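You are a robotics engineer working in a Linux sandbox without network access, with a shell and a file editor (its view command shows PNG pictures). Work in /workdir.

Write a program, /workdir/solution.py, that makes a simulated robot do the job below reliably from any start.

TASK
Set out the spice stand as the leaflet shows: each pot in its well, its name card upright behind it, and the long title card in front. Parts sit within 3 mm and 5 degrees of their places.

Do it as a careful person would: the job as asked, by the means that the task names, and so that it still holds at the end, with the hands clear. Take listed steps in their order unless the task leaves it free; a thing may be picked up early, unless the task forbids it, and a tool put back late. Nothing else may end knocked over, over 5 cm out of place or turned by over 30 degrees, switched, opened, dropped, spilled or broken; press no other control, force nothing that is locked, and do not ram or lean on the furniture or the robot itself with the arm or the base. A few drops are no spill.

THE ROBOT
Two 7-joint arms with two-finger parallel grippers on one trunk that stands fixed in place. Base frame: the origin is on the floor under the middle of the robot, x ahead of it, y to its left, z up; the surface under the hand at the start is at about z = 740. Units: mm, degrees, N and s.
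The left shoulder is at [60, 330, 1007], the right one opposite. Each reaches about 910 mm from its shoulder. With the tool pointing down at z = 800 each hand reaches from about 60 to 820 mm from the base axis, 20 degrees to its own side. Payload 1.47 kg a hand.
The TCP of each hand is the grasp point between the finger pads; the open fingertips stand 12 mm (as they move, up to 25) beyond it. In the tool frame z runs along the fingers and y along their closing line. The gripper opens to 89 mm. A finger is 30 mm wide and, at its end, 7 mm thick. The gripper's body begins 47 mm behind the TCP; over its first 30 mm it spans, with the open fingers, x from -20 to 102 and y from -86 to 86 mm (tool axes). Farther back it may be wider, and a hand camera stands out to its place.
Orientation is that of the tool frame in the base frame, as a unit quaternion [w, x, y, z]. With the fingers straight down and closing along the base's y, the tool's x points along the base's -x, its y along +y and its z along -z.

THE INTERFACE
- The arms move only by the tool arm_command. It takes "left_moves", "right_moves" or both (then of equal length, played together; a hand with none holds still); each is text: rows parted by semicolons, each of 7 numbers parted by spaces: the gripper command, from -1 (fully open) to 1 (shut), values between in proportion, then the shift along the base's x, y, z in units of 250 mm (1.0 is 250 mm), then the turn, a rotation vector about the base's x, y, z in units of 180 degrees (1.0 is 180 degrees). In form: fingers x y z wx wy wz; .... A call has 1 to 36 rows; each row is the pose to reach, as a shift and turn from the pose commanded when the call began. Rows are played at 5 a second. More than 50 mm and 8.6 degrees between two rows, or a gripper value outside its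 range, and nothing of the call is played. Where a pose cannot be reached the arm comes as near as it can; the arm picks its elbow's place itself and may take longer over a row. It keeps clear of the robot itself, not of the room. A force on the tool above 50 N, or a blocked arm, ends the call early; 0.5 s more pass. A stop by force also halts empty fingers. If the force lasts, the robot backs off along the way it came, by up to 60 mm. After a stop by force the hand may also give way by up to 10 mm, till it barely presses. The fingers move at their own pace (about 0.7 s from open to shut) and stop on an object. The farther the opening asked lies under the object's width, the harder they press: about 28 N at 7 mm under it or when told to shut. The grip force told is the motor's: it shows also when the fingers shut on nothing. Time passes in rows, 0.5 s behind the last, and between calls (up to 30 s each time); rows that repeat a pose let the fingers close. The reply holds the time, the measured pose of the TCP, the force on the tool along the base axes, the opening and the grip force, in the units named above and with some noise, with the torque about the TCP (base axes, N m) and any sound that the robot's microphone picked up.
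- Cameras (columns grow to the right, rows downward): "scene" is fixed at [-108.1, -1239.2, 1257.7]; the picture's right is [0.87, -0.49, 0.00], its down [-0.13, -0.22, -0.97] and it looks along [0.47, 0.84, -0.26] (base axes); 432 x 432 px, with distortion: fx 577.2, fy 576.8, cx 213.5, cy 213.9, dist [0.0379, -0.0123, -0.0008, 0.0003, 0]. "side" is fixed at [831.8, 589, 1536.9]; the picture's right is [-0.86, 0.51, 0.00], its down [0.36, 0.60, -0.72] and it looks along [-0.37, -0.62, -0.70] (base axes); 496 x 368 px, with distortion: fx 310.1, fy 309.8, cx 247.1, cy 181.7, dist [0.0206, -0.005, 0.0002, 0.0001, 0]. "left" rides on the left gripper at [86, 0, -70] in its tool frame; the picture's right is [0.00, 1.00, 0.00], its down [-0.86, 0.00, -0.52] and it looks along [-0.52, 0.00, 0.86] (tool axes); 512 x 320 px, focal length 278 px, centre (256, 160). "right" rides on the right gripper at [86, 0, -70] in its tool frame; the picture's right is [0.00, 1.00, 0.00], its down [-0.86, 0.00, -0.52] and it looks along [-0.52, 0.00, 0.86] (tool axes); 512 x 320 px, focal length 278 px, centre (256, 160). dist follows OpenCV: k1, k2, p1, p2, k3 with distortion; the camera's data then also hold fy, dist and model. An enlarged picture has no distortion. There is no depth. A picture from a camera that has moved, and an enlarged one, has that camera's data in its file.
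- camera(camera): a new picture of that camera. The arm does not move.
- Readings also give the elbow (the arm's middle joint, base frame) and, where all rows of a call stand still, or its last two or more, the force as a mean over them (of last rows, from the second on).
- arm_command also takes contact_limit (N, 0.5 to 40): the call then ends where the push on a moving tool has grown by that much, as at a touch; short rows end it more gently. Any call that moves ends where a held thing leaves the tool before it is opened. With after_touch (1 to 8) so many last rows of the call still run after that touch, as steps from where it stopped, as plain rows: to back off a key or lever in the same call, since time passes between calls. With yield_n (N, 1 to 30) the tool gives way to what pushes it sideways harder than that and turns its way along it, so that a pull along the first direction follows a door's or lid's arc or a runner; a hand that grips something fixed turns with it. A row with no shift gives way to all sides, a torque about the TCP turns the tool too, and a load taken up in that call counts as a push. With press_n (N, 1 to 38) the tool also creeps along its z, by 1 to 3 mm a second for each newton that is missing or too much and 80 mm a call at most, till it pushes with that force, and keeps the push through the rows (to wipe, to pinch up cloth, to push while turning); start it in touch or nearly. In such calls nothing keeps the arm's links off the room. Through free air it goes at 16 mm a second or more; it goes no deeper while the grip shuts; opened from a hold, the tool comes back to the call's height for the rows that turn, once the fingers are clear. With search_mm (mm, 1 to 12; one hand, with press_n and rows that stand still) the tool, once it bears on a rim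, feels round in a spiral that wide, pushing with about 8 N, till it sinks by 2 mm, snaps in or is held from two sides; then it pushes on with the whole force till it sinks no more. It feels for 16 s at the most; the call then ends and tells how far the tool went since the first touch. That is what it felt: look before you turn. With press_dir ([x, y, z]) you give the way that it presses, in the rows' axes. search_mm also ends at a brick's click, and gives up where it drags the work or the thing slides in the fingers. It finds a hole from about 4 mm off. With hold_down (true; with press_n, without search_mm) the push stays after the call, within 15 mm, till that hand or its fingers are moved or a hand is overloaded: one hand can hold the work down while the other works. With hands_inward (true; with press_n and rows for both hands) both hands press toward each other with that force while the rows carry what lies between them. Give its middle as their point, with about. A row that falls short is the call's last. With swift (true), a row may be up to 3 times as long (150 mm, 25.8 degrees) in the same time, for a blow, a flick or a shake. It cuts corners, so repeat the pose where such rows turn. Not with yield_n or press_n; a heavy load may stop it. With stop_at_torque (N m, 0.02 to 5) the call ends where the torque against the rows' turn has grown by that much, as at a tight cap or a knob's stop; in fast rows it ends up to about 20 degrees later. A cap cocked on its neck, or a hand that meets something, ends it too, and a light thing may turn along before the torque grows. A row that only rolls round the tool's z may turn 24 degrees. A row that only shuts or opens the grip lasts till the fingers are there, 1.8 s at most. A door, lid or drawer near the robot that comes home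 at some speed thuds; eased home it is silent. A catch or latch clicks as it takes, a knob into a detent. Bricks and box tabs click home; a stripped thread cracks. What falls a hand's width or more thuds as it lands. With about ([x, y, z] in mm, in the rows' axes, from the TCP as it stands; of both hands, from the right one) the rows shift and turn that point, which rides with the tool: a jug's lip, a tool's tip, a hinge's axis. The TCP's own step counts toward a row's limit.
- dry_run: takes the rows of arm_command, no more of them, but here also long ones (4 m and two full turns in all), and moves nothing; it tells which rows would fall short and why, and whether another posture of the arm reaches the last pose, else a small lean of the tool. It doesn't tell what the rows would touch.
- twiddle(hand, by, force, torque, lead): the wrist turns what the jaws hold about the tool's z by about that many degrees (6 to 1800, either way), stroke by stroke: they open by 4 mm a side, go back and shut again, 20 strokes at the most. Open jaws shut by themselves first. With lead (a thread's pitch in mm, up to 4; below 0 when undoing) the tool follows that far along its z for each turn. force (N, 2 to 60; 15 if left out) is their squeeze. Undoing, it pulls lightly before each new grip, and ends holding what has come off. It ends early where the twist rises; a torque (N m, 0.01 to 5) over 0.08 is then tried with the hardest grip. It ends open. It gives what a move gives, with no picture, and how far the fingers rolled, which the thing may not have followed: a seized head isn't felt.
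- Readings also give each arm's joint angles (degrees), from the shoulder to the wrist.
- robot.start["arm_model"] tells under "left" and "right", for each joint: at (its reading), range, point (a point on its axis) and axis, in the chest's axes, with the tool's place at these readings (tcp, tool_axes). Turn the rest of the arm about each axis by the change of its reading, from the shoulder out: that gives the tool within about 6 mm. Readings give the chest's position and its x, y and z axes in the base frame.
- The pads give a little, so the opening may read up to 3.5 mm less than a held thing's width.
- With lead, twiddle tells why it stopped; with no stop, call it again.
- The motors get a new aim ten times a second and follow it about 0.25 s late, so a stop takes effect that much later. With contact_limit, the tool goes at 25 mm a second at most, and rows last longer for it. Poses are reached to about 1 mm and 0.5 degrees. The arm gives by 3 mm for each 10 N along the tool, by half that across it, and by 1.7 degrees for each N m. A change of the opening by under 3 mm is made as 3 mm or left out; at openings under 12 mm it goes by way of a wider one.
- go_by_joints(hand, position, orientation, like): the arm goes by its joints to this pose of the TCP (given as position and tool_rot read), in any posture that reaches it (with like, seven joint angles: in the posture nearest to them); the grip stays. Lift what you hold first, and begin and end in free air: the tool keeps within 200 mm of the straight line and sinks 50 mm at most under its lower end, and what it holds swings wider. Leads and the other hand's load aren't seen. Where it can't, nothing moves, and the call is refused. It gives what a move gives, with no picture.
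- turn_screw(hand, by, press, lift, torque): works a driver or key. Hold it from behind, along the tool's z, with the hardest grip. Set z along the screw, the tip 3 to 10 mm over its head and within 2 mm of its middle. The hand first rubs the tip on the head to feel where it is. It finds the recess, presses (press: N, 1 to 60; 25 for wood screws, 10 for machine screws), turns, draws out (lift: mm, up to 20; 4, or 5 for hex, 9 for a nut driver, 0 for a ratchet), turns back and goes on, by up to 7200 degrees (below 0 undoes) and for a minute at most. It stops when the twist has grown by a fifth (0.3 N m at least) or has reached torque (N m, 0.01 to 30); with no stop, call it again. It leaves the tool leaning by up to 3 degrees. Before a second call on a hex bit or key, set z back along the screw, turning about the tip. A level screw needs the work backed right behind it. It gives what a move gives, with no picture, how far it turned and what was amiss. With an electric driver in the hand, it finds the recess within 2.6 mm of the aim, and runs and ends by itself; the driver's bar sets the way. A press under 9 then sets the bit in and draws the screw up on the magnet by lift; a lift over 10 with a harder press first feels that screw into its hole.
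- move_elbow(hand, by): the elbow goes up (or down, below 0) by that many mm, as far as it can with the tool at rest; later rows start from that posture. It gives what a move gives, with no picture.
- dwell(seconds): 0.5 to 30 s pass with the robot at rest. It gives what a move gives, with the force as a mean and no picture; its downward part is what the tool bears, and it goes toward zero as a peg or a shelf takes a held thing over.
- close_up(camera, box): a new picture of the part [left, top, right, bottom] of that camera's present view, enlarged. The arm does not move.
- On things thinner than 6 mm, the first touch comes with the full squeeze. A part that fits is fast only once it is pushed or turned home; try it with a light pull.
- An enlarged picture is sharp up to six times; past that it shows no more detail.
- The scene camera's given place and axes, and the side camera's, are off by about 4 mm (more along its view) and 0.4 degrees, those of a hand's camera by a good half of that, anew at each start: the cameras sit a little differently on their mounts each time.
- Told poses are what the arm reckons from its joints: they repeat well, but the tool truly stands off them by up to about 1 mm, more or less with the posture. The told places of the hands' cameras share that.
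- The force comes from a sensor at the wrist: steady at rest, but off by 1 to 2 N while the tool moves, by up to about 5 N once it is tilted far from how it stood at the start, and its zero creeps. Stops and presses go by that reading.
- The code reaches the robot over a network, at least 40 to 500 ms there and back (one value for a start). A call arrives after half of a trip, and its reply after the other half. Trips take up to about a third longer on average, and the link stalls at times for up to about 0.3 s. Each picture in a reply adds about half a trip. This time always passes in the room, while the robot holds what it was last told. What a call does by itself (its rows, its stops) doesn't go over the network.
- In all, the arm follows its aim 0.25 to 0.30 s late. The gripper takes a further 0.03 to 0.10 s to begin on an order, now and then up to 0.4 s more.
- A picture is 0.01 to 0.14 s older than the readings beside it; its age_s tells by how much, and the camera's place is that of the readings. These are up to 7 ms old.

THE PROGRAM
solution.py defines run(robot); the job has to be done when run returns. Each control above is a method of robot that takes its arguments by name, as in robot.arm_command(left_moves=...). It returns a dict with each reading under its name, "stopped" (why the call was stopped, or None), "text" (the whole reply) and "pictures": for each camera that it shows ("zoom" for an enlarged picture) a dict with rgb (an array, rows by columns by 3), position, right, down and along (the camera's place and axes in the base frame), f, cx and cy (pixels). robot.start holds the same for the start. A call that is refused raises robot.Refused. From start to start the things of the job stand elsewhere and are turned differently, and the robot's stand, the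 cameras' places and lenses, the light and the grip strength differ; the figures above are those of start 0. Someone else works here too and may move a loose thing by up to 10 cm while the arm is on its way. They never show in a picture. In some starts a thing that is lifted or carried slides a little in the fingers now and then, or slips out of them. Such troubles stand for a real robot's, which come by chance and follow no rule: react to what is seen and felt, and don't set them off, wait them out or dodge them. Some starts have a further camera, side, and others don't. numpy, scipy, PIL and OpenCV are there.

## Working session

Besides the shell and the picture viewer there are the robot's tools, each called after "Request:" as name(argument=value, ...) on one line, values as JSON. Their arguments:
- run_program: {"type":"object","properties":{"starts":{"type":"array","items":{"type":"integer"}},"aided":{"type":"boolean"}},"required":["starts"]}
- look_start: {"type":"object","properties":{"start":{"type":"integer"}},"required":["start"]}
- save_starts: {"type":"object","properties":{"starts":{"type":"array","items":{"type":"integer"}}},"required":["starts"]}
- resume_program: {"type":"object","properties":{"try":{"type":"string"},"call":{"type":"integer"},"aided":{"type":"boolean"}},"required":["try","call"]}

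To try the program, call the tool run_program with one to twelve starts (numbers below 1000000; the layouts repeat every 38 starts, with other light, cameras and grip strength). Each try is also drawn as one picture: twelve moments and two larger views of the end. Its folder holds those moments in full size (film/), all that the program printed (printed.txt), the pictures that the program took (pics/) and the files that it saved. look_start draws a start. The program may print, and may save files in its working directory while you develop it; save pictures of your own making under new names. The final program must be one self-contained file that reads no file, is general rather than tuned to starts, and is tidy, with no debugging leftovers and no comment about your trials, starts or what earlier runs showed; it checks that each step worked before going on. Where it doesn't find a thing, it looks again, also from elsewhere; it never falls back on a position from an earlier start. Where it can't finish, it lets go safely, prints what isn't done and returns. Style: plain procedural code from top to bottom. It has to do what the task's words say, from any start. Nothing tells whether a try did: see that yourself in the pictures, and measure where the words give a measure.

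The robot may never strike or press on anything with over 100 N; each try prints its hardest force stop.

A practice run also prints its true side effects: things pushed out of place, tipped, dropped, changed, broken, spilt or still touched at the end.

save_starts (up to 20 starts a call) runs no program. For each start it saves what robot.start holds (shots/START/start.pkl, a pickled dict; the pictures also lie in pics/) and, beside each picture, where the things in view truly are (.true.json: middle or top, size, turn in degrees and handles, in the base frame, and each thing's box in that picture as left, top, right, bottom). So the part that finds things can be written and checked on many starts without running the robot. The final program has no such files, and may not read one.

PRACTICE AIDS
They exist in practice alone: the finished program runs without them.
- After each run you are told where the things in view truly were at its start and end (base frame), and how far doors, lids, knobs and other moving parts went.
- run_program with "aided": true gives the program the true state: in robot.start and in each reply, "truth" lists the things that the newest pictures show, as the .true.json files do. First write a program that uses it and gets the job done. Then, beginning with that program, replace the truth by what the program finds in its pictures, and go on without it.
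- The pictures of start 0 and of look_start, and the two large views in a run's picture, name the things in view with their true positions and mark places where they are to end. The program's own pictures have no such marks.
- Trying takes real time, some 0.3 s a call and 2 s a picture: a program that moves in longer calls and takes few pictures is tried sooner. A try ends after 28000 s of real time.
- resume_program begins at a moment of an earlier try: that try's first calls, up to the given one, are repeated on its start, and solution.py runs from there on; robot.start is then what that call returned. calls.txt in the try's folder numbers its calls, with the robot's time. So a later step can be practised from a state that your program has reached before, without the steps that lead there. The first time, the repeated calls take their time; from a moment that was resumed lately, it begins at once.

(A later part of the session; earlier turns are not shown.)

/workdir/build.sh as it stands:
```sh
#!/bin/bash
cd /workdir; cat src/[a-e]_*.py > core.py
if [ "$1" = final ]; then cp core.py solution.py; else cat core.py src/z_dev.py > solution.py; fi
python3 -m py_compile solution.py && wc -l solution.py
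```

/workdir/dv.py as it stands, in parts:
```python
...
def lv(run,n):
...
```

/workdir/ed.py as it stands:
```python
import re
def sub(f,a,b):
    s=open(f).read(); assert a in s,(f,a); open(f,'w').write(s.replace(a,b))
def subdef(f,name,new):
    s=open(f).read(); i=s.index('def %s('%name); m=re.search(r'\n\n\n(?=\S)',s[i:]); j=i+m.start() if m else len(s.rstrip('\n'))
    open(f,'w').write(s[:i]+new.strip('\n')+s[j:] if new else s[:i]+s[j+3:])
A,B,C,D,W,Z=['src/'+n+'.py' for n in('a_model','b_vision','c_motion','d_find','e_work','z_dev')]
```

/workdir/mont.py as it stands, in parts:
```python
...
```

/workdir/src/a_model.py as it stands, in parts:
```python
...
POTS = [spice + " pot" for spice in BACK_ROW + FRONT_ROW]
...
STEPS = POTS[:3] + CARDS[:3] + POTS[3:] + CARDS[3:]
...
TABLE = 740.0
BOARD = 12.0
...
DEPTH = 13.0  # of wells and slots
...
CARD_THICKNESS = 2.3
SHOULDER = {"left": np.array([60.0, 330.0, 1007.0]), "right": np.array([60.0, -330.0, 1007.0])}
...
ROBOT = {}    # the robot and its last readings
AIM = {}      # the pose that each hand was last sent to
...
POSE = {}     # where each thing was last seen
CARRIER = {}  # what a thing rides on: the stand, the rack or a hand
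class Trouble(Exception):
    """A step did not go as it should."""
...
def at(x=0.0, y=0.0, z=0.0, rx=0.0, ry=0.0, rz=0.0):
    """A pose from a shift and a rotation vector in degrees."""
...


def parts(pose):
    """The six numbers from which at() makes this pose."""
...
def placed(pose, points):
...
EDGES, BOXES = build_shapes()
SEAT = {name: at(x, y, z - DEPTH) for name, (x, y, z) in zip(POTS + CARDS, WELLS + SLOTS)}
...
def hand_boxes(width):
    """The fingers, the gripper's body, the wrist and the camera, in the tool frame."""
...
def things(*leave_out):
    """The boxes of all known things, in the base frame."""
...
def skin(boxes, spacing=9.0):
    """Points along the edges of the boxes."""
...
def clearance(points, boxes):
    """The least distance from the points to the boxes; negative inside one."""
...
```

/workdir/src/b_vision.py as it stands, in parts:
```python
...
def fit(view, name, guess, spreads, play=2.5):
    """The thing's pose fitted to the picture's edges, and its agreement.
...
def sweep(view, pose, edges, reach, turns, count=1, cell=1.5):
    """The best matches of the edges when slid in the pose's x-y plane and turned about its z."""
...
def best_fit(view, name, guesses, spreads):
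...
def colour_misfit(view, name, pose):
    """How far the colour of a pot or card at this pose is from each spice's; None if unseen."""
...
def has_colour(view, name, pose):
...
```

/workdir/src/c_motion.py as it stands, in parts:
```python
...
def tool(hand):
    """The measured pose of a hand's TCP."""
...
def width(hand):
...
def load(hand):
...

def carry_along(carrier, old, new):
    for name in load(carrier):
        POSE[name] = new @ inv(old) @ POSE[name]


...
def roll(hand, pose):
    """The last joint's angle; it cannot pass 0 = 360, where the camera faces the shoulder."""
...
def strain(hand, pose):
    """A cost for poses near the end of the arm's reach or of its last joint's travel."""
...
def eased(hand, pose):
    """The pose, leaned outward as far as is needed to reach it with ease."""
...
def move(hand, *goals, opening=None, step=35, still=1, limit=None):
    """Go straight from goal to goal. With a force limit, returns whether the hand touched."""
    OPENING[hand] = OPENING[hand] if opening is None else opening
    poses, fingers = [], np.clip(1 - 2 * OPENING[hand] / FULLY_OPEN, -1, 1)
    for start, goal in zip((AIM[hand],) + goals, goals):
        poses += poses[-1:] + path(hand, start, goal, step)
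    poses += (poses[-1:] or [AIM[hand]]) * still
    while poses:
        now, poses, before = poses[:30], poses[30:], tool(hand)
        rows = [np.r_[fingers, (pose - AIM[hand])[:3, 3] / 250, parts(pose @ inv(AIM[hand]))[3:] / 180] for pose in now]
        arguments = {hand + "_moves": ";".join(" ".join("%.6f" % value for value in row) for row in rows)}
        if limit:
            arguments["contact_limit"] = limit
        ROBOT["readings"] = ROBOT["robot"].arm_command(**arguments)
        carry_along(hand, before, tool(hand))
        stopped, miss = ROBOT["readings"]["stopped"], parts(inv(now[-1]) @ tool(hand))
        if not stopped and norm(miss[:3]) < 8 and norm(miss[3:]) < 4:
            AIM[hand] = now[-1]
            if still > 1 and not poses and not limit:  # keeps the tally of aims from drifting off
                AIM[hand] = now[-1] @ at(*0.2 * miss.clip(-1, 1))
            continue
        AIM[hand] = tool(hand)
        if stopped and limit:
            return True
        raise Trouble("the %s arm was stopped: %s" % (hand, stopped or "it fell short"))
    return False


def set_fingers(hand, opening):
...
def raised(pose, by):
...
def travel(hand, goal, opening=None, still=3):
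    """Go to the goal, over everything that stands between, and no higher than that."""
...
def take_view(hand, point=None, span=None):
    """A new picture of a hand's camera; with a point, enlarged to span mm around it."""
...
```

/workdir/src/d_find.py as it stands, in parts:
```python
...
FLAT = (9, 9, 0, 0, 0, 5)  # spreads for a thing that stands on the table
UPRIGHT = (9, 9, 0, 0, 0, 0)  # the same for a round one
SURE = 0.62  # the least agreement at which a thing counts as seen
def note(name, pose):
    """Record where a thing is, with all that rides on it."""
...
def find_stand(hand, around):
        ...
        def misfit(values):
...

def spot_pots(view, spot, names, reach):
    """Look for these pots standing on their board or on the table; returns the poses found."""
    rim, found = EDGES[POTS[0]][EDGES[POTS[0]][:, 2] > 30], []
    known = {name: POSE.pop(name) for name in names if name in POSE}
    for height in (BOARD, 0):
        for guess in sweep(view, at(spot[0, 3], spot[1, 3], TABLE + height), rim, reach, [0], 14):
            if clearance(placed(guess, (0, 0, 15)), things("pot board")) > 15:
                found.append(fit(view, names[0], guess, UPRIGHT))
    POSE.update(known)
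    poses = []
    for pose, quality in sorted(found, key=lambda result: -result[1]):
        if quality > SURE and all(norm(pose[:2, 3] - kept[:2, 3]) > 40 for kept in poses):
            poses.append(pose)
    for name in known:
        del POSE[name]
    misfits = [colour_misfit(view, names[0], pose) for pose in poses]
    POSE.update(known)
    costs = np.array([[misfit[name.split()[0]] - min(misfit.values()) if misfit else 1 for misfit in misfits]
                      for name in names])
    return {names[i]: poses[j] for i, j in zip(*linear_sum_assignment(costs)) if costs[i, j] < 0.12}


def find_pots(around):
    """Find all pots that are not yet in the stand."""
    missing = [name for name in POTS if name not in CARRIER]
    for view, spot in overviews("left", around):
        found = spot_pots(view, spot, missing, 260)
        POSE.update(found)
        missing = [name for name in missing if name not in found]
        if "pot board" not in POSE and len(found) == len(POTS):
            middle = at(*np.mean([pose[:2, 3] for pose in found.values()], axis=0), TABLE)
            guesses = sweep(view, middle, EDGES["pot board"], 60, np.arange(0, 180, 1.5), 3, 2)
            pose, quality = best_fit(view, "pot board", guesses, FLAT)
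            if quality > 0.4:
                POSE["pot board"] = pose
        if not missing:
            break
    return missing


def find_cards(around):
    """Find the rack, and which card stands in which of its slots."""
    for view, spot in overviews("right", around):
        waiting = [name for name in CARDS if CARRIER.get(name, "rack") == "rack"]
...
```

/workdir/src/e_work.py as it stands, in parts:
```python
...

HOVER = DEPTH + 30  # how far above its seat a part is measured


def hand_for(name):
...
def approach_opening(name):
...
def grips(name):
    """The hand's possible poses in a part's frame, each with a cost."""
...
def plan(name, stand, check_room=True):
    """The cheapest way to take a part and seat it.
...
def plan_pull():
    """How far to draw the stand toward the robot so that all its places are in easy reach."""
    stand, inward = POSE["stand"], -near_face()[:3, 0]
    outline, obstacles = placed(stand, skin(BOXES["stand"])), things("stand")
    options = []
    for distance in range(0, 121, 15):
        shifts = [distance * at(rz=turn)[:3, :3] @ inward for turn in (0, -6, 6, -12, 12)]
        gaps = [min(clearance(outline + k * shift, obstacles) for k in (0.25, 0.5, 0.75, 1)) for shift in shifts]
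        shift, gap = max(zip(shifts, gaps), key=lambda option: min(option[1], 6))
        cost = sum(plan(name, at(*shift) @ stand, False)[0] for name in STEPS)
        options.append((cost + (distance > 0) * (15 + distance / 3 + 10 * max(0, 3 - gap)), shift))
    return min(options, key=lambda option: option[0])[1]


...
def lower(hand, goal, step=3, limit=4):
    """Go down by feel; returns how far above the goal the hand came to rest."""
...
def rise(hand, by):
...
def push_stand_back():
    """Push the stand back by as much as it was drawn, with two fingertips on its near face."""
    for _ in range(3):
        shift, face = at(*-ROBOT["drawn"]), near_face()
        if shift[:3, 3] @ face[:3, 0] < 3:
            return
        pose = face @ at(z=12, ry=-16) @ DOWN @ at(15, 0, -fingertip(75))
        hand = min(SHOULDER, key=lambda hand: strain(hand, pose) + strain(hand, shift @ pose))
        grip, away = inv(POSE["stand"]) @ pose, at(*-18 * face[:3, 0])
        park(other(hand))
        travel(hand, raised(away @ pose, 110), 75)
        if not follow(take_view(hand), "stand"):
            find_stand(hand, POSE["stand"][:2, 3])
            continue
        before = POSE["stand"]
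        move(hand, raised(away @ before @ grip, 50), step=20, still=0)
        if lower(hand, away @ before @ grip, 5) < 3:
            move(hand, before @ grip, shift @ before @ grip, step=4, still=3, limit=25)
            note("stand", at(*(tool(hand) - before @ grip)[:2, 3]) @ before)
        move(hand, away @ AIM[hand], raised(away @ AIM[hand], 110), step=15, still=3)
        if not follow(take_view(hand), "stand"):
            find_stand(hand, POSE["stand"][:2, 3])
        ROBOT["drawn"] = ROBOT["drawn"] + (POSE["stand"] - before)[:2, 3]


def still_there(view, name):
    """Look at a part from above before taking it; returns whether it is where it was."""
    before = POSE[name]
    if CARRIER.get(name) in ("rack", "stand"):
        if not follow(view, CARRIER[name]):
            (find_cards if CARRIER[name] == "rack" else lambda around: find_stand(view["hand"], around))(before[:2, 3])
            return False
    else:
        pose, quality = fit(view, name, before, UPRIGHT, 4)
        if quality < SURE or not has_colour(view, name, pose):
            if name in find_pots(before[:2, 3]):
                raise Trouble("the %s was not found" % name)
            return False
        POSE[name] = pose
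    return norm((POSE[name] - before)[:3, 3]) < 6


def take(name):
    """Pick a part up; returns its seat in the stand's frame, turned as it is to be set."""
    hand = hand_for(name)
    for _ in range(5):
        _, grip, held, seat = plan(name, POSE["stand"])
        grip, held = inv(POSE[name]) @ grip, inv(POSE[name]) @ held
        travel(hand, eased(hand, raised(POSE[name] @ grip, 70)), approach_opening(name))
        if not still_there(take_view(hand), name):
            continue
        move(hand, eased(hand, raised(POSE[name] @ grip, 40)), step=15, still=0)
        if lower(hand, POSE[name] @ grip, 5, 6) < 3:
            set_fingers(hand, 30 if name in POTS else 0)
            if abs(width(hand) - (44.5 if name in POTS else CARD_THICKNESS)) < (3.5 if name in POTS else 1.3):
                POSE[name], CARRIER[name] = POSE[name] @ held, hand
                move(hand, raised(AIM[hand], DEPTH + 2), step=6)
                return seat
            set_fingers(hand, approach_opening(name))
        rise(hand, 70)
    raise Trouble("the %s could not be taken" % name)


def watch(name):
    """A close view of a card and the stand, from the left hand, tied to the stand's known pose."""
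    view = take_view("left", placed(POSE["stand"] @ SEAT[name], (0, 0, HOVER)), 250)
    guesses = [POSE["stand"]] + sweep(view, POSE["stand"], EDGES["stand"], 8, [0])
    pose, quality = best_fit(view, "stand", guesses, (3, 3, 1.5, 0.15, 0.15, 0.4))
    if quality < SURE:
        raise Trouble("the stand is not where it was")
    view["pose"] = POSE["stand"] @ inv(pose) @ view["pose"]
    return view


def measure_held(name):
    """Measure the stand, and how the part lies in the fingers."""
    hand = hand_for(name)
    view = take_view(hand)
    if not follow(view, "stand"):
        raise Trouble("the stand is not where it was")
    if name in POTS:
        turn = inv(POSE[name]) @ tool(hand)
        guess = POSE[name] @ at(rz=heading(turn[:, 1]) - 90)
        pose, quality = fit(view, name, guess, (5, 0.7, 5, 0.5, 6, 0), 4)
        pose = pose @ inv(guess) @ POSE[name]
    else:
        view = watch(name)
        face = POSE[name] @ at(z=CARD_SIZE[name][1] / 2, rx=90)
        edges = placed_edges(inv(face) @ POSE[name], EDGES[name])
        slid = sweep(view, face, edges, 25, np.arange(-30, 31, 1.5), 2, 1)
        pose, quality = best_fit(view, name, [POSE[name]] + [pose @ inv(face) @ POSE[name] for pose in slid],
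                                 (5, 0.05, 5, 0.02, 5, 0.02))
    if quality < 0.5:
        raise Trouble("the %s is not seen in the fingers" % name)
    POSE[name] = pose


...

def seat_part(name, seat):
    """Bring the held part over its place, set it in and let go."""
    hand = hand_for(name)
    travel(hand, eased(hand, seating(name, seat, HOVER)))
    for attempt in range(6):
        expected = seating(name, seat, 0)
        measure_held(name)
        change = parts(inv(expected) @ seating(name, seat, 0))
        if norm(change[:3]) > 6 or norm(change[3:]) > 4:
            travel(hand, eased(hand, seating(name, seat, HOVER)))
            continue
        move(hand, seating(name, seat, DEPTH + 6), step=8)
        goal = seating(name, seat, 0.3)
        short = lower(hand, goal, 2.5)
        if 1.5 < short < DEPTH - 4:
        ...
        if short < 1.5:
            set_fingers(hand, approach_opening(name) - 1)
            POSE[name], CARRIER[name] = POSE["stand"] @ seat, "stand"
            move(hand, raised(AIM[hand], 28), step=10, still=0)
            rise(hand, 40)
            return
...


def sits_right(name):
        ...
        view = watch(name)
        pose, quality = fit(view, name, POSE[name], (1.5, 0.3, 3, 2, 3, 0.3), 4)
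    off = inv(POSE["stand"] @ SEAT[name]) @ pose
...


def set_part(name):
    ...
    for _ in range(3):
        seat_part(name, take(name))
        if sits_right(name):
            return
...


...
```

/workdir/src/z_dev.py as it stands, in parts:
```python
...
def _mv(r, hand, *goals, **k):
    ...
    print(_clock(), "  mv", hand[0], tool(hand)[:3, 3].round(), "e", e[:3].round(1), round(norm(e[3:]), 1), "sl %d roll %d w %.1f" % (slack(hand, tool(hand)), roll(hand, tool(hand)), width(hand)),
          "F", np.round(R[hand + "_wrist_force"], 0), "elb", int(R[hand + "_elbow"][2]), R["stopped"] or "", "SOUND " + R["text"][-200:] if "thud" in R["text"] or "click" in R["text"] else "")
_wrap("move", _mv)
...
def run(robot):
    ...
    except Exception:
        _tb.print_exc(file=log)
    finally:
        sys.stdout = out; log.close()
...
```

```bash
cd /workdir && cp -r src src_v1 && cat > e1.py <<'E'
from ed import *
subdef(D,'follow','''
def follow(view, name, reach=10, least=SURE):
    """Find the stand or a board again near where it was; returns whether it is there."""
    guesses = [POSE[name]] + sweep(view, POSE[name], EDGES[name], reach, (-2, 0, 2))
    pose, quality = best_fit(view, name, guesses, FLAT)
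    if quality > least:
        note(name, pose)
    return quality > least
''')
subdef(D,'spot_pots','''
def floor_under(pose):
    """The height at which a pot would stand at this place."""
    if "pot board" not in POSE:
        return TABLE + BOARD
    boards = [(POSE[name] @ BOXES[name][0][0], BOXES[name][0][1]) for name in ("pot board", "rack") if name in POSE]
    return TABLE + BOARD * (clearance(np.r_[pose[:2, 3], TABLE + 1], boards) < 8)


def spot_pots(view, spot, names, reach):
    """Look for these pots standing on a board or on the table; returns the poses found."""
    rim, found, poses = EDGES[POTS[0]][EDGES[POTS[0]][:, 2] > 30], [], []
    known = {name: POSE.pop(name) for name in names if name in POSE}
    for height in (TABLE + BOARD, TABLE):
        for guess in sweep(view, at(spot[0, 3], spot[1, 3], height), rim, reach, [0], 14):
            if floor_under(guess) == height and clearance(placed(guess, (0, 0, 16)), things()) > 15:
                found.append(fit(view, names[0], guess, UPRIGHT))
    for pose, quality in sorted(found, key=lambda result: -result[1]):
        if quality > SURE and all(norm(pose[:2, 3] - kept[:2, 3]) > 40 for kept in poses):
            poses.append(pose)
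    misfits = [colour_misfit(view, names[0], pose) for pose in poses]
    POSE.update(known)
    costs = np.array([[misfit[name.split()[0]] - min(misfit.values()) if misfit else 1 for misfit in misfits]
                      for name in names])
    return {names[i]: poses[j] for i, j in zip(*linear_sum_assignment(costs)) if costs[i, j] < 0.12}
''')
subdef(D,'find_pots','''
def find_pots(around):
    """Find the pots' board and all pots that are not yet in the stand; returns those not found."""
    missing = [name for name in POTS if name not in CARRIER]
    for view, spot in overviews("left", around):
        if "pot board" not in POSE or not follow(view, "pot board", least=0.4):
            last = POSE.pop("pot board", None)
            found = spot_pots(view, spot, missing, 260)
            POSE.update(found)
            middle = at(*np.mean([pose[:2, 3] for pose in found.values()], axis=0), TABLE) if found else spot
            guesses = sweep(view, middle, EDGES["pot board"], 110, np.arange(0, 180, 1.5), 3, 2)
            pose, quality = best_fit(view, "pot board", guesses, FLAT)
            if quality > 0.4 or last is not None:
                POSE["pot board"] = pose if quality > 0.4 else last
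        found = spot_pots(view, spot, missing, 260)
        POSE.update(found)
        missing = [name for name in missing if name not in found]
        if not missing:
            break
    return missing
''')
sub(C,'''def carry_along(''','''def holds(hand, name):
    """Whether the fingers stand as far apart as the part is thick."""
    return abs(width(hand) - 44.5) < 3.5 if name in POTS else abs(width(hand) - CARD_THICKNESS) < 1.3


def carry_along(''')
sub(C,'''        stopped, miss = ROBOT["readings"]["stopped"], parts(inv(now[-1]) @ tool(hand))
''','''        stopped, miss = ROBOT["readings"]["stopped"], parts(inv(now[-1]) @ tool(hand))
        for name in load(hand):
            if not holds(hand, name):
                AIM[hand] = tool(hand)
                del CARRIER[name]
                raise Trouble("the %s slipped out of the fingers" % name)
''')
subdef(W,'plan','''
def pose_cost(name, pose, lift, obstacles=None):
    """A cost for the hand's pose at a part: for strain on the arm and, with obstacles, for lack of room."""
    hand = hand_for(name)
    total = strain(hand, pose) + strain(hand, raised(pose, lift))
    total += 30 * max(0, pose[0, 0] - 0.3)  # the camera keeps away from what stands behind
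    total += abs(roll(hand, pose) - (70 if hand == "left" else 270)) / 40
    if obstacles and total < 300:
        gap = clearance(placed(pose, HAND_SKIN[approach_opening(name)]), obstacles)
        total += max(0, 6 - gap) ** 2 / 2 + 30 * max(0, 0.5 - gap)
    return total


def plan_seat(name, stand, grip, obstacles=None):
    """The cheapest way to seat a part held by this grip: the cost, and its seat in the stand's frame."""
    seats = [SEAT[name] @ at(rz=turn) for turn in (range(0, 360, 10) if name in POTS else [0])]
    options = [(pose_cost(name, stand @ seat @ grip, HOVER, obstacles), seat) for seat in seats]
    return min(options, key=lambda option: option[0])


def plan_take(name, stand, obstacles=None):
    """The cheapest way to take a part so that it can be seated.

    Returns the cost, how the part turns as it is gripped, and the hand's pose in its frame then.
    """
    if name in POTS:
        turns = [(at(rz=turn), 0) for turn in range(0, 360, 10)]
    else:
        turns = [(at(rx=lean), 6 * lean ** 2) for lean in (0, -1, 1, -2, 2)]
    options = []
    for grip, price in grips(name):
        price += plan_seat(name, stand, grip, obstacles)[0]
        options += [(price + extra + pose_cost(name, POSE[name] @ turn @ grip, DEPTH, obstacles), turn, grip)
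                    for turn, extra in turns]
    return min(options, key=lambda option: option[0])
''')
sub(W,'''HOVER = DEPTH + 30  # how far above its seat a part is measured
''','''HOVER = DEPTH + 30  # how far above its seat a part is measured
HAND_SKIN = {opening: skin(hand_boxes(opening)) for opening in (14, 60)}
''')
sub(W,'plan(name, at(*shift) @ stand, False)[0]','plan_take(name, at(*shift) @ stand)[0]')
sub(W,'for name in STEPS)\n        options','for name in STEPS if CARRIER.get(name) != "stand")\n        options')
sub(W,'''            move(hand, before @ grip, shift @ before @ grip, step=4, still=3, limit=25)
''','''            move(hand, before @ grip, at(*3 * face[:3, 0]) @ shift @ before @ grip, step=4, still=3, limit=25)
''')
sub(W,'if shift[:3, 3] @ face[:3, 0] < 3:','if shift[:3, 3] @ face[:3, 0] < 5:')
subdef(W,'still_there','''
def still_there(view, name):
    """Look at a part from above before taking it; returns whether it is where it was."""
    before, carrier = POSE[name], CARRIER.get(name)
    if carrier:
        if not follow(view, carrier):
            if carrier == "rack":
                find_cards(POSE["rack"][:2, 3])
            else:
                find_stand(view["hand"], POSE["stand"][:2, 3])
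            return False
    else:
        pose, quality = fit(view, name, before, UPRIGHT, 4)
        if quality < 0.7 or not has_colour(view, name, pose):
            if name in find_pots(before[:2, 3]):
                raise Trouble("the %s was not found" % name)
            return False
        POSE[name] = pose
    return norm((POSE[name] - before)[:3, 3]) < 6
''')
subdef(W,'take','''
def take(name):
    """Pick a part up."""
    hand = hand_for(name)
    for _ in range(5):
        _, turn, grip = plan_take(name, POSE["stand"], things(name))
        travel(hand, eased(hand, raised(POSE[name] @ turn @ grip, 70)), approach_opening(name))
        if not still_there(take_view(hand), name):
            continue
        move(hand, eased(hand, raised(POSE[name] @ turn @ grip, 40)), step=15, still=0)
        if lower(hand, POSE[name] @ turn @ grip, 5, 6) < 3:
            set_fingers(hand, 30 if name in POTS else 0)
            if holds(hand, name):
                POSE[name], CARRIER[name] = POSE[name] @ turn, hand
                move(hand, raised(AIM[hand], DEPTH + 2), step=6)
                return
            set_fingers(hand, approach_opening(name))
        rise(hand, 70)
    raise Trouble("the %s could not be taken" % name)
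''')
subdef(W,'watch','''
def watch(name):
    """A close view of a card and the stand, from the left hand, tied to the stand's known pose."""
    view = take_view("left", placed(POSE["stand"] @ SEAT[name], (0, 0, HOVER)), 250)
    guesses = [POSE["stand"]] + sweep(view, POSE["stand"], EDGES["stand"], 8, [0])
    pose, quality = best_fit(view, "stand", guesses, (3, 3, 1.5, 0.15, 0.15, 0.4))
    if quality < SURE:
        raise Trouble("the stand is not where it was")
    view["pose"] = POSE["stand"] @ inv(pose) @ view["pose"]
    return view
''')
sub(W,'''        pose, quality = fit(view, name, guess, (5, 0.7, 5, 0.5, 6, 0), 4)
''','''        pose, quality = fit(view, name, guess, (5, 0.7, 5, 0.5, 6, 0), 4)
        if quality < 0.8:
            slid = [guess @ at(x, 0, z + 30, ry=turn) @ at(z=-30)
                    for x in (-7, 0, 7) for z in (-12, -6, 0, 6, 12) for turn in (-14, 0, 14)]
            pose, quality = best_fit(view, name, [pose] + slid, (5, 0.7, 5, 0.5, 6, 0))
''')
sub(W,'''def seat_part(name, seat):
    """Bring the held part over its place, set it in and let go."""
    hand = hand_for(name)
''','''def seat_part(name):
    """Bring the held part over its place, set it in and let go."""
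    hand = hand_for(name)
    _, seat = plan_seat(name, POSE["stand"], inv(POSE[name]) @ tool(hand), things(name))
''')
sub(W,'''            set_fingers(hand, approach_opening(name) - 1)
            POSE[name], CARRIER[name] = POSE["stand"] @ seat, "stand"
''','''            CARRIER[name] = "stand"
            set_fingers(hand, approach_opening(name) - 1)
            POSE[name] = POSE["stand"] @ seat
''')
sub(W,'''        seat_part(name, take(name))
''','''        take(name)
        seat_part(name)
''')
sub(W,'(1.5, 0.3, 3, 2, 3, 0.3), 4)','(1.5, 0.3, 3, 0.7, 3, 0.3), 4)')
sub(Z,'''R["stopped"] or "", "SOUND''','''R["stopped"] or "", "SOUND''')
sub(Z,'''        _tb.print_exc(file=log)
''','''        _tb.print_exc(file=log); print(ROBOT["readings"]["text"][:900].replace("\\n", " "), file=log); print("EXC", _tb.format_exc().splitlines()[-1], file=log)
        for h in SHOULDER: take_view(h)
''')
E
python3 e1.py && ./build.sh && python3 - <<'E'
from dv import *
v=lv('013_start1',4)
for n in POTS: POSE.pop(n,None)
import types
def overviews(h,a): yield v,at(682,320,740)
import dv; dv.overviews=overviews
t=time.time(); print(dv.find_pots((0,0)),time.time()-t,{n:parts(POSE[n]).round(1) for n in POSE})
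E
```

```text
1052 solution.py
[] 0.5737693309783936 {'stand': array([682.9,  74.6, 740. ,  -0. ,  -0. , -90.7]), 'pot board': array([697.5, 302.2, 740. ,   0. ,   0. ,  90.9]), 'salt pot': array([696.7, 344.1, 752. ,   0. ,   0. ,   0. ]), 'pepper pot': array([618.2, 260.5, 752. ,   0. ,   0. ,   0. ]), 'sumac pot': array([776.4, 345.6, 752. ,   0. ,   0. ,   0. ]), 'paprika pot': array([698.2, 262.1, 752. ,   0. ,   0. ,   0. ]), 'turmeric pot': array([616.9, 342.7, 752. ,   0. ,   0. ,   0. ]), 'oregano pot': array([781.3, 256.7, 752. ,   0. ,   0. ,   0. ])}
```

Request:
run_program(starts=[1,5,8,17,20,31])

```text
start 1: the program ran to its end; ended at 380 s after 195 calls; force stops 0; side effects: mp card paprika is still touched; picture: runs/014_start1/film.png
truly, at the start (base frame, mm): spice stand middle [682.0, 75.0, 768.0], turned -91.0 degrees; paprika pot middle [698.0, 262.0, 771.0], turned -89.0 degrees; paprika name card middle [770.0, -283.0, 785.0], turned -86.0 degrees; turmeric pot middle [616.0, 342.0, 771.0], turned -89.0 degrees; turmeric name card middle [761.0, -140.0, 785.0], turned -86.0 degrees; oregano pot middle [781.0, 257.0, 771.0], turned -99.0 degrees; oregano name card middle [681.0, -145.0, 785.0], turned -86.0 degrees; salt pot middle [696.0, 344.0, 771.0], turned -89.0 degrees; salt name card middle [690.0, -289.0, 785.0], turned -86.0 degrees; pepper pot middle [618.0, 261.0, 771.0], turned -89.0 degrees; pepper name card middle [766.0, -212.0, 785.0], turned -86.0 degrees; sumac pot middle [776.0, 345.0, 771.0], turned -89.0 degrees; sumac name card middle [686.0, -217.0, 785.0], turned -86.0 degrees; long title card middle [606.0, -222.0, 771.0], turned -86.0 degrees; blue lead middle [606.0, -610.0, 743.0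]; red lead middle [606.0, -460.0, 743.0]
truly, at the end (base frame, mm): spice stand middle [580.0, 74.0, 768.0], turned -91.0 degrees; paprika pot middle [537.0, 149.0, 776.0], turned -89.0 degrees; paprika name card middle [626.0, 39.0, 896.0], turned -89.0 degrees; turmeric pot middle [537.0, 75.0, 776.0], turned -120.0 degrees; turmeric name card middle [761.0, -140.0, 785.0], turned -86.0 degrees; oregano pot middle [535.0, 1.0, 776.0], turned -100.0 degrees; oregano name card middle [681.0, -145.0, 785.0], turned -86.0 degrees; salt pot middle [623.0, 147.0, 802.0], turned -109.0 degrees; salt name card middle [662.0, 147.0, 816.0], turned -91.0 degrees; pepper pot middle [621.0, 73.0, 802.0], turned -110.0 degrees; pepper name card middle [661.0, 73.0, 816.0], turned -91.0 degrees; sumac pot middle [620.0, -1.0, 802.0], turned -100.0 degrees; sumac name card middle [659.0, -1.0, 816.0], turned -91.0 degrees; long title card middle [606.0, -222.0, 771.0], turned -86.0 degrees; grey card board middle [686.0, -217.0, 752.0], turned -86.0 degrees; spice stand leaflet middle [934.0, 65.0, 873.0], turned -90.0 degrees
real 175 s; clock  378.9 views 43 sits 9 / 9 | EXC <run_path>.Trouble: the right arm was stopped: it fell short

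start 5: the program ran to its end; ended at 423 s after 219 calls; force stops 0; side effects: mp card paprika is still touched; picture: runs/014_start5/film.png
truly, at the start (base frame, mm): spice stand middle [685.0, 27.0, 768.0], turned -91.0 degrees; paprika pot middle [660.0, 234.0, 771.0], turned -107.0 degrees; paprika name card middle [774.0, -310.0, 785.0], turned -84.0 degrees; turmeric pot middle [607.0, 335.0, 771.0], turned -107.0 degrees; turmeric name card middle [760.0, -167.0, 785.0], turned -84.0 degrees; oregano pot middle [737.0, 211.0, 771.0], turned -107.0 degrees; oregano name card middle [680.0, -175.0, 785.0], turned -84.0 degrees; salt pot middle [684.0, 312.0, 771.0], turned -107.0 degrees; salt name card middle [695.0, -318.0, 785.0], turned -84.0 degrees; pepper pot middle [592.0, 247.0, 771.0], turned 85.0 degrees; pepper name card middle [767.0, -239.0, 785.0], turned -84.0 degrees; sumac pot middle [760.0, 290.0, 771.0], turned -107.0 degrees; sumac name card middle [687.0, -247.0, 785.0], turned -84.0 degrees; long title card middle [608.0, -254.0, 771.0], turned -84.0 degrees; grey pot board middle [672.0, 273.0, 746.0], turned -107.0 degrees; blue lead middle [606.0, -660.0, 743.0]
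truly, at the end (base frame, mm): spice stand middle [583.0, 30.0, 768.0], turned -91.0 degrees; paprika pot middle [540.0, 104.0, 776.0], turned -159.0 degrees; paprika name card middle [620.0, 17.0, 895.0], turned -89.0 degrees; turmeric pot middle [540.0, 30.0, 776.0], turned -137.0 degrees; turmeric name card middle [760.0, -167.0, 785.0], turned -85.0 degrees; oregano pot middle [539.0, -43.0, 776.0], turned -147.0 degrees; oregano name card middle [680.0, -175.0, 785.0], turned -85.0 degrees; salt pot middle [626.0, 103.0, 802.0], turned -127.0 degrees; salt name card middle [663.0, 103.0, 816.0], turned -91.0 degrees; pepper pot middle [624.0, 29.0, 802.0], turned 84.0 degrees; pepper name card middle [663.0, 29.0, 816.0], turned -91.0 degrees; sumac pot middle [623.0, -45.0, 802.0], turned -128.0 degrees; sumac name card middle [662.0, -46.0, 816.0], turned -91.0 degrees; long title card middle [607.0, -254.0, 771.0], turned -85.0 degrees; grey pot board middle [672.0, 273.0, 746.0], turned -107.0 degrees; spice stand leaflet middle [931.0, 14.0, 873.0], turned -90.0 degrees
real 201 s; clock  422.6 views 50 sits 9 / 10 | EXC <run_path>.Trouble: the right arm was stopped: it fell short

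start 8: the program ran to its end; ended at 406 s after 206 calls; force stops 0; side effects: mp card paprika is still touched; picture: runs/014_start8/film.png
truly, at the start (base frame, mm): spice stand middle [641.0, 73.0, 768.0], turned -92.0 degrees; paprika pot middle [665.0, 284.0, 771.0], turned -104.0 degrees; paprika name card middle [773.0, -265.0, 785.0], turned -85.0 degrees; turmeric pot middle [608.0, 384.0, 771.0], turned -104.0 degrees; turmeric name card middle [759.0, -122.0, 785.0], turned -85.0 degrees; oregano pot middle [738.0, 253.0, 771.0], turned 123.0 degrees; oregano name card middle [680.0, -129.0, 785.0], turned -85.0 degrees; salt pot middle [683.0, 344.0, 771.0], turned 74.0 degrees; salt name card middle [693.0, -272.0, 785.0], turned -85.0 degrees; pepper pot middle [588.0, 304.0, 771.0], turned -104.0 degrees; pepper name card middle [766.0, -193.0, 785.0], turned -85.0 degrees; sumac pot middle [758.0, 328.0, 771.0], turned -108.0 degrees; sumac name card middle [686.0, -201.0, 785.0], turned -85.0 degrees; long title card middle [607.0, -208.0, 771.0], turned -85.0 degrees; blue lead middle [606.0, -610.0, 743.0]; yellow lead middle [606.0, -760.0, 743.0]
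truly, at the end (base frame, mm): spice stand middle [571.0, 72.0, 768.0], turned -93.0 degrees; paprika pot middle [532.0, 147.0, 776.0], turned -127.0 degrees; paprika name card middle [623.0, 42.0, 896.0], turned -91.0 degrees; turmeric pot middle [528.0, 73.0, 776.0], turned -137.0 degrees; turmeric name card middle [759.0, -122.0, 785.0], turned -85.0 degrees; oregano pot middle [524.0, 0.0, 776.0], turned 100.0 degrees; oregano name card middle [680.0, -129.0, 785.0], turned -85.0 degrees; salt pot middle [617.0, 143.0, 802.0], turned 52.0 degrees; salt name card middle [656.0, 142.0, 816.0], turned -93.0 degrees; pepper pot middle [612.0, 69.0, 802.0], turned -127.0 degrees; pepper name card middle [649.0, 68.0, 816.0], turned -93.0 degrees; sumac pot middle [609.0, -5.0, 802.0], turned -141.0 degrees; sumac name card middle [648.0, -6.0, 816.0], turned -93.0 degrees; long title card middle [607.0, -208.0, 771.0], turned -85.0 degrees; grey card board middle [686.0, -201.0, 752.0], turned -85.0 degrees; spice stand leaflet middle [934.0, 65.0, 873.0], turned -90.0 degrees
real 188 s; clock  405.0 views 46 sits 9 / 9 | EXC <run_path>.Trouble: the right arm was stopped: it fell short

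start 17: the program ran to its end; ended at 269 s after 120 calls; force stops 0; side effects: none; picture: runs/014_start17/film.png
truly, at the start (base frame, mm): spice stand middle [686.0, -15.0, 768.0], turned 4.0 degrees; paprika pot middle [661.0, 172.0, 771.0], turned -101.0 degrees; paprika name card middle [777.0, -367.0, 785.0], turned -87.0 degrees; turmeric pot middle [599.0, 268.0, 771.0], turned -101.0 degrees; turmeric name card middle [768.0, -223.0, 785.0], turned -87.0 degrees; oregano pot middle [740.0, 157.0, 771.0], turned -101.0 degrees; oregano name card middle [688.0, -228.0, 785.0], turned -87.0 degrees; salt pot middle [677.0, 253.0, 771.0], turned -101.0 degrees; salt name card middle [697.0, -372.0, 785.0], turned -87.0 degrees; pepper pot middle [593.0, 200.0, 771.0], turned 7.0 degrees; pepper name card middle [773.0, -295.0, 785.0], turned -87.0 degrees; sumac pot middle [756.0, 237.0, 771.0], turned -101.0 degrees; sumac name card middle [693.0, -300.0, 785.0], turned -87.0 degrees; long title card middle [613.0, -305.0, 771.0], turned -87.0 degrees; red lead middle [606.0, -560.0, 743.0]; blue lead middle [606.0, -710.0, 743.0]
truly, at the end (base frame, mm): spice stand middle [600.0, -23.0, 768.0], turned 3.0 degrees; paprika pot middle [661.0, 172.0, 771.0], turned -101.0 degrees; paprika name card middle [777.0, -367.0, 785.0], turned -87.0 degrees; turmeric pot middle [599.0, 268.0, 771.0], turned -101.0 degrees; turmeric name card middle [768.0, -223.0, 785.0], turned -87.0 degrees; oregano pot middle [740.0, 157.0, 771.0], turned -101.0 degrees; oregano name card middle [688.0, -228.0, 785.0], turned -87.0 degrees; salt pot middle [524.0, 15.0, 802.0], turned -128.0 degrees; salt name card middle [522.0, 54.0, 816.0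], turned 3.0 degrees; pepper pot middle [597.0, 19.0, 802.0], turned 0.0 degrees; pepper name card middle [596.0, 60.0, 816.0], turned 3.0 degrees; sumac pot middle [672.0, 22.0, 802.0], turned -118.0 degrees; sumac name card middle [693.0, -300.0, 785.0], turned -87.0 degrees; long title card middle [613.0, -304.0, 771.0], turned -87.0 degrees; grey pot board middle [669.0, 213.0, 746.0], turned -101.0 degrees; spice stand leaflet middle [934.0, -35.0, 873.0], turned -90.0 degrees
real 114 s; clock  267.4 views 30 sits 4 / 4 | EXC <run_path>.Trouble: the right arm was stopped: it fell short

start 20: the program ran to its end; ended at 512 s after 285 calls; force stops 0; side effects: none; picture: runs/014_start20/film.png
truly, at the start (base frame, mm): spice stand middle [686.0, 74.0, 768.0], turned 87.0 degrees; paprika pot middle [666.0, 278.0, 771.0], turned -84.0 degrees; paprika name card middle [766.0, -290.0, 785.0], turned -83.0 degrees; turmeric pot middle [577.0, 351.0, 771.0], turned -84.0 degrees; turmeric name card middle [748.0, -147.0, 785.0], turned -83.0 degrees; oregano pot middle [745.0, 287.0, 771.0], turned -84.0 degrees; oregano name card middle [668.0, -157.0, 785.0], turned -83.0 degrees; salt pot middle [664.0, 347.0, 771.0], turned -151.0 degrees; salt name card middle [686.0, -300.0, 785.0], turned -83.0 degrees; pepper pot middle [586.0, 269.0, 771.0], turned -84.0 degrees; pepper name card middle [757.0, -218.0, 785.0], turned -83.0 degrees; sumac pot middle [736.0, 368.0, 771.0], turned -84.0 degrees; sumac name card middle [677.0, -229.0, 785.0], turned -83.0 degrees; long title card middle [598.0, -239.0, 771.0], turned -83.0 degrees; blue lead middle [606.0, -610.0, 743.0]; grey pot board middle [661.0, 319.0, 746.0], turned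 -84.0 degrees
truly, at the end (base frame, mm): spice stand middle [569.0, 79.0, 768.0], turned 86.0 degrees; paprika pot middle [607.0, 3.0, 776.0], turned -108.0 degrees; paprika name card middle [568.0, 6.0, 790.0], turned 86.0 degrees; turmeric pot middle [612.0, 77.0, 776.0], turned -108.0 degrees; turmeric name card middle [570.0, 79.0, 790.0], turned 86.0 degrees; oregano pot middle [617.0, 150.0, 776.0], turned -98.0 degrees; oregano name card middle [581.0, 153.0, 790.0], turned 86.0 degrees; salt pot middle [523.0, 9.0, 802.0], turned 175.0 degrees; salt name card middle [484.0, 11.0, 816.0], turned 86.0 degrees; pepper pot middle [526.0, 82.0, 802.0], turned -108.0 degrees; pepper name card middle [485.0, 85.0, 816.0], turned 86.0 degrees; sumac pot middle [532.0, 156.0, 802.0], turned -108.0 degrees; sumac name card middle [493.0, 158.0, 816.0], turned 87.0 degrees; long title card middle [656.0, 73.0, 765.0], turned 86.0 degrees; spice stand leaflet middle [934.0, 65.0, 873.0], turned -90.0 degrees; grey pot board middle [661.0, 319.0, 746.0], turned -84.0 degrees
real 252 s; clock  511.4 views 66 sits 12 / 15 | EXC <run_path>.Trouble: the title card does not sit right

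start 31: the program ran to its end; ended at 291 s after 145 calls; force stops 0; side effects: mp pot paprika is still touched; picture: runs/014_start31/film.png
truly, at the start (base frame, mm): spice stand middle [685.0, -76.0, 768.0], turned -92.0 degrees; paprika pot middle [682.0, 118.0, 771.0], turned -89.0 degrees; paprika name card middle [737.0, -428.0, 785.0], turned -101.0 degrees; turmeric pot middle [600.0, 198.0, 771.0], turned -89.0 degrees; turmeric name card middle [765.0, -287.0, 785.0], turned -101.0 degrees; oregano pot middle [762.0, 120.0, 771.0], turned -89.0 degrees; oregano name card middle [687.0, -272.0, 785.0], turned -101.0 degrees; salt pot middle [680.0, 200.0, 771.0], turned -89.0 degrees; salt name card middle [658.0, -413.0, 785.0], turned -101.0 degrees; pepper pot middle [602.0, 116.0, 771.0], turned -89.0 degrees; pepper name card middle [751.0, -358.0, 785.0], turned -101.0 degrees; sumac pot middle [751.0, 190.0, 771.0], turned 47.0 degrees; sumac name card middle [673.0, -342.0, 785.0], turned -101.0 degrees; long title card middle [594.0, -326.0, 771.0], turned -101.0 degrees; grey pot board middle [681.0, 159.0, 746.0], turned -89.0 degrees
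truly, at the end (base frame, mm): spice stand middle [583.0, -68.0, 768.0], turned -91.0 degrees; paprika pot middle [538.0, 17.0, 819.0], turned -98.0 degrees; paprika name card middle [737.0, -428.0, 785.0], turned -101.0 degrees; turmeric pot middle [600.0, 198.0, 771.0], turned -89.0 degrees; turmeric name card middle [765.0, -287.0, 785.0], turned -101.0 degrees; oregano pot middle [762.0, 120.0, 771.0], turned -89.0 degrees; oregano name card middle [687.0, -271.0, 785.0], turned -101.0 degrees; salt pot middle [626.0, 5.0, 802.0], turned -99.0 degrees; salt name card middle [665.0, 4.0, 816.0], turned -91.0 degrees; pepper pot middle [625.0, -70.0, 802.0], turned -109.0 degrees; pepper name card middle [664.0, -70.0, 816.0], turned -91.0 degrees; sumac pot middle [623.0, -143.0, 802.0], turned -4.0 degrees; sumac name card middle [663.0, -144.0, 816.0], turned -91.0 degrees; long title card middle [594.0, -326.0, 771.0], turned -101.0 degrees; grey pot board middle [681.0, 159.0, 746.0], turned -89.0 degrees; spice stand leaflet middle [927.0, -73.0, 873.0], turned -89.0 degrees
real 133 s; clock  290.0 views 35 sits 6 / 6 | EXC <run_path>.Trouble: the paprika pot is not seen in the fingers
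```

```bash
cd /workdir && for s in 1 5 8 17; do echo == $s; grep -B7 "^Traceback" runs/014_start$s/log.txt | cut -c1-170; grep -A1 "Trouble: the" runs/014_start$s/log.txt | sed -n 2p | cut -c1-900; done; grep -h SITS runs/014_start{5,8,20}/log.txt | grep card
```

```text
== 1
 365.6   fit v41 rack [ 685.6 -217.   740.     0.     0.   -86. ] q 0.91
 367.1   mv r [ 768. -284.  857.] e [0.4 0.  0.1] 0.2 sl 16 roll 271 w 12.8 F [0. 1. 0.] elb 1099  
 369.8   mv r [ 768. -285.  817.] e [-0.1  0.1 -0.2] 0.2 sl 20 roll 271 w 12.8 F [ 0.  1. -0.] elb 1089  
 369.8   lower short 0.2
 371.3   mv r [ 768. -285.  817.] e [0. 0. 0.] 0.0 sl 20 roll 271 w 2.4 F [ 0.  1. -0.] elb 1089  
 372.9   mv r [ 768. -285.  832.] e [-0.2 -0.  -0.1] 0.1 sl 18 roll 271 w 2.4 F [ 0.  1. -0.] elb 1093  
 375.0   mv r [ 768. -284.  928.] e [ 0.6 -0.7  0. ] 0.2 sl 15 roll 271 w 2.4 F [-0.  1.  0.] elb 1129  
Traceback (most recent call last):
clock: 378.9 left_position: [431.5, 150.0, 965.2] left_tool_rot: [0.301, 0.008, 0.954, -0.002] left_wrist_force: [-0.1, -0.4, -0.1] left_ft_torque: [0.06, -0.02, 0.03] left_width: 88.8 left_grasp_force: 0.0 left_joint angles: [63.3, -32.1, -31.0, 152.4, -60.1, 38.9, -105.7] left_elbow: [31.0, 447.0, 1279.1] right_position: [625.0, 38.7, 927.4] right_tool_rot: [-0.022, 0.703, 0.709, 0.045] right_wrist_force: [-0.2, 0.6, -0.5] right_ft_torque: [-0.08, -0.03, -0.01] right_width: 2.4 right_grasp_force: 24.5 right_joint angles: [175.3, -71.6, -91.0, 62.9, -71.9, 91.8, -31.3] right_elbow: [341.9, -301.0, 1098.8] right hand out of reach, approached as far as the arm can: row 15 (row 15: joint 1 at its end (1 is at the shoulder); short by 19.0 mm and 0.0 degrees) right joints allow a turn about the tool's z of: [200.0, -140.0] chest position: [-0.0, -0.1, 1007.0] chest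 axes: [[1.0, 0.0, 0.0], [0
== 5
 408.2   fit v48 rack [ 686.3 -246.8  740.     0.     0.   -84.4] q 0.90
 410.3   mv r [ 771. -311.  857.] e [ 0.   0.4 -0.4] 0.1 sl 15 roll 274 w 12.9 F [0. 0. 0.] elb 1096  
 413.0   mv r [ 770. -311.  817.] e [-0.5 -0.3 -0.4] 0.0 sl 20 roll 274 w 12.9 F [-0.  0.  0.] elb 1090  
 413.0   lower short 0.3
 414.6   mv r [ 771. -311.  817.] e [0. 0. 0.] 0.0 sl 20 roll 274 w 2.3 F [1. 0. 0.] elb 1090  
 416.2   mv r [ 770. -311.  832.] e [ 0.1 -0.6 -0.3] 0.0 sl 19 roll 274 w 2.3 F [-0.  0.  0.] elb 1094  
 418.6   mv r [ 771. -310.  928.] e [ 0.7 -0.1  0.1] 0.3 sl 13 roll 274 w 2.3 F [-0.  0.  0.] elb 1124  
Traceback (most recent call last):
clock: 422.6 left_position: [433.4, 118.6, 965.7] left_tool_rot: [0.302, 0.047, 0.952, -0.016] left_wrist_force: [-0.2, -0.4, -0.2] left_ft_torque: [0.04, -0.03, 0.02] left_width: 88.8 left_grasp_force: 0.1 left_joint angles: [172.6, 33.0, -136.2, 154.7, 13.6, 19.4, -159.6] left_elbow: [-61.8, 277.2, 1272.9] right_position: [619.1, 16.6, 927.9] right_tool_rot: [0.005, 0.703, 0.711, 0.007] right_wrist_force: [-0.3, 0.2, 0.4] right_ft_torque: [-0.04, -0.04, 0.0] right_width: 2.3 right_grasp_force: 24.2 right_joint angles: [175.4, -70.5, -91.2, 62.7, -72.8, 97.1, -31.5] right_elbow: [339.9, -300.1, 1104.1] right hand out of reach, approached as far as the arm can: row 16 (row 16: joint 1 at its end (1 is at the shoulder); short by 24.0 mm and 0.0 degrees) right joints allow a turn about the tool's z of: [200.0, -140.0] chest position: [0.0, 0.1, 1006.9] chest axes: [[1.0, 0.0, 0.0], [0.0, 1
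== 8
 391.6   fit v44 rack [ 685.9 -201.1  740.     0.     0.   -84.8] q 0.92
 393.2   mv r [ 770. -267.  857.] e [-0.4  0.2 -0.5] 0.2 sl 17 roll 271 w 12.8 F [0. 0. 1.] elb 1094  
 395.9   mv r [ 770. -267.  817.] e [-0.1 -0.   0.1] 0.2 sl 18 roll 271 w 12.8 F [ 0. -0.  1.] elb 1083  
 395.9   lower short -0.1
 397.5   mv r [ 770. -267.  817.] e [0. 0. 0.] 0.0 sl 18 roll 271 w 2.3 F [ 0. -0.  1.] elb 1083  
 399.0   mv r [ 770. -266.  832.] e [ 0.3 -0.2  0.3] 0.2 sl 17 roll 271 w 2.3 F [ 0. -0.  1.] elb 1087  
 401.1   mv r [ 770. -267.  928.] e [-0.7 -0.1  0.3] 0.3 sl 16 roll 271 w 2.3 F [ 0. -0.  1.] elb 1124  
Traceback (most recent call last):
clock: 405.0 left_position: [425.3, 154.2, 965.4] left_tool_rot: [0.302, 0.027, 0.953, -0.008] left_wrist_force: [-0.5, -0.6, -0.4] left_ft_torque: [0.08, -0.11, 0.05] left_width: 88.4 left_grasp_force: 0.0 left_joint angles: [88.4, -49.2, -49.9, 152.5, -75.7, 57.7, -99.8] left_elbow: [95.0, 530.9, 1224.0] right_position: [622.0, 40.2, 927.9] right_tool_rot: [-0.022, 0.712, 0.7, 0.043] right_wrist_force: [0.3, -0.2, 0.6] right_ft_torque: [0.04, 0.05, -0.01] right_width: 2.3 right_grasp_force: 24.8 right_joint angles: [175.3, -71.0, -91.7, 63.4, -71.0, 91.5, -29.5] right_elbow: [341.0, -300.1, 1101.0] right hand out of reach, approached as far as the arm can: row 15 (row 15: joint 1 at its end (1 is at the shoulder); short by 20.0 mm and 0.0 degrees) right joints allow a turn about the tool's z of: [200.0, -140.0] chest position: [-0.1, 0.1, 1007.1] chest axes: [[1.0, 0.0, 0.0], [0.0, 1.0
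== 17
 257.1   fit v28 pepper card [597.2  53.9 826.9   0.1  -0.1   2. ] q 0.94
 257.1 HELD pepper card [ 0.33 -0.01  0.37  0.    0.17 -0.  ]
 260.2   mv r [595.  57. 866.] e [-0.2 -0.   0.1] 0.2 sl 73 roll 326 w 2.6 F [0. 0. 0.] elb 1079  
 263.1   mv r [595.  57. 848.] e [-0.5  0.1 -0.1] 0.5 sl 76 roll 326 w 2.6 F [0. 0. 1.] elb 1072  
 263.1   lower short 0.1
 264.7   mv r [595.  57. 848.] e [0. 0. 0.] 0.0 sl 76 roll 326 w 12.8 F [ 0. -0.  0.] elb 1072  
 266.2   mv r [595.  57. 876.] e [-0.3 -0.3 -0.2] 0.4 sl 71 roll 326 w 12.8 F [ 0.  0. -0.] elb 1083  
Traceback (most recent call last):
clock: 267.4 left_position: [587.0, 204.0, 991.4] left_tool_rot: [0.216, 0.655, 0.693, -0.207] left_wrist_force: [-0.7, -0.1, 0.2] left_ft_torque: [0.01, -0.06, 0.07] left_width: 89.0 left_grasp_force: 0.1 left_joint angles: [48.2, 17.1, -54.5, 104.3, 50.9, 75.3, 69.8] left_elbow: [169.1, 271.9, 1278.0] right_position: [596.1, 55.5, 891.8] right_tool_rot: [0.042, -0.025, 0.999, 0.002] right_wrist_force: [0.2, -0.2, 0.1] right_ft_torque: [0.02, 0.03, 0.02] right_width: 12.8 right_grasp_force: 0.1 right_joint angles: [175.4, -75.2, -89.1, 71.2, -80.5, 93.4, -115.9] right_elbow: [346.2, -300.0, 1082.9] right hand out of reach, approached as far as the arm can: row 2 (row 2: joint 1 at its end (1 is at the shoulder); short by 11.0 mm and 0.0 degrees) right joints allow a turn about the tool's z of: [290.0, -60.0] chest position: [0.2, 0.3, 1007.0] chest axes: [[1.0, 0.0, 0.0], [0.0, 1.0, 0.0
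 210.6 SITS salt card False [-0. -0.  0.  0.  0.  0.]
 241.1 SITS salt card True [ 0.1 -0.1  2.3  0.2 -0.3  0. ]
 271.7 SITS pepper card True [ 0.1  0.1 -1.1 -0.6 -0.   0. ]
 301.3 SITS sumac card True [ 0.4  0.1 -0.6 -0.1  0.  -0. ]
 210.7 SITS salt card True [-0.6  0.1 -0.4  0.   0.2  0.2]
 249.2 SITS pepper card True [ 0.2  0.   2.4 -0.  -0.6  0.1]
 277.4 SITS sumac card True [-0.1  0.1 -1.1 -0.4  0.2  0. ]
 194.1 SITS salt card True [ 0.5  0.  -0.1  0.1 -0.2 -0.1]
 223.1 SITS pepper card True [-0.2 -0.1 -2.4  0.2 -0.1  0. ]
 255.7 SITS sumac card True [ 0.2 -0.2  0.3  0.7  0.2  0. ]
 369.5 SITS paprika card True [ 0.2 -0.1 -0.4  0.6 -0.1 -0. ]
 399.3 SITS turmeric card True [ 0.2  0.1 -2.2 -0.5  0.1  0. ]
 432.3 SITS oregano card True [ 0.8 -0.1  1.7  0.3 -0.9 -0. ]
 466.9 SITS title card False [ 0.8 -0.  -0.9  0.3 -0.2 -0. ]
 491.6 SITS title card False [ 0.3 -0.  -1.   0.3 -0.1 -0. ]
 511.4 SITS title card False [ 0.1  0.  -1.4  0.2  0.1  0. ]
```

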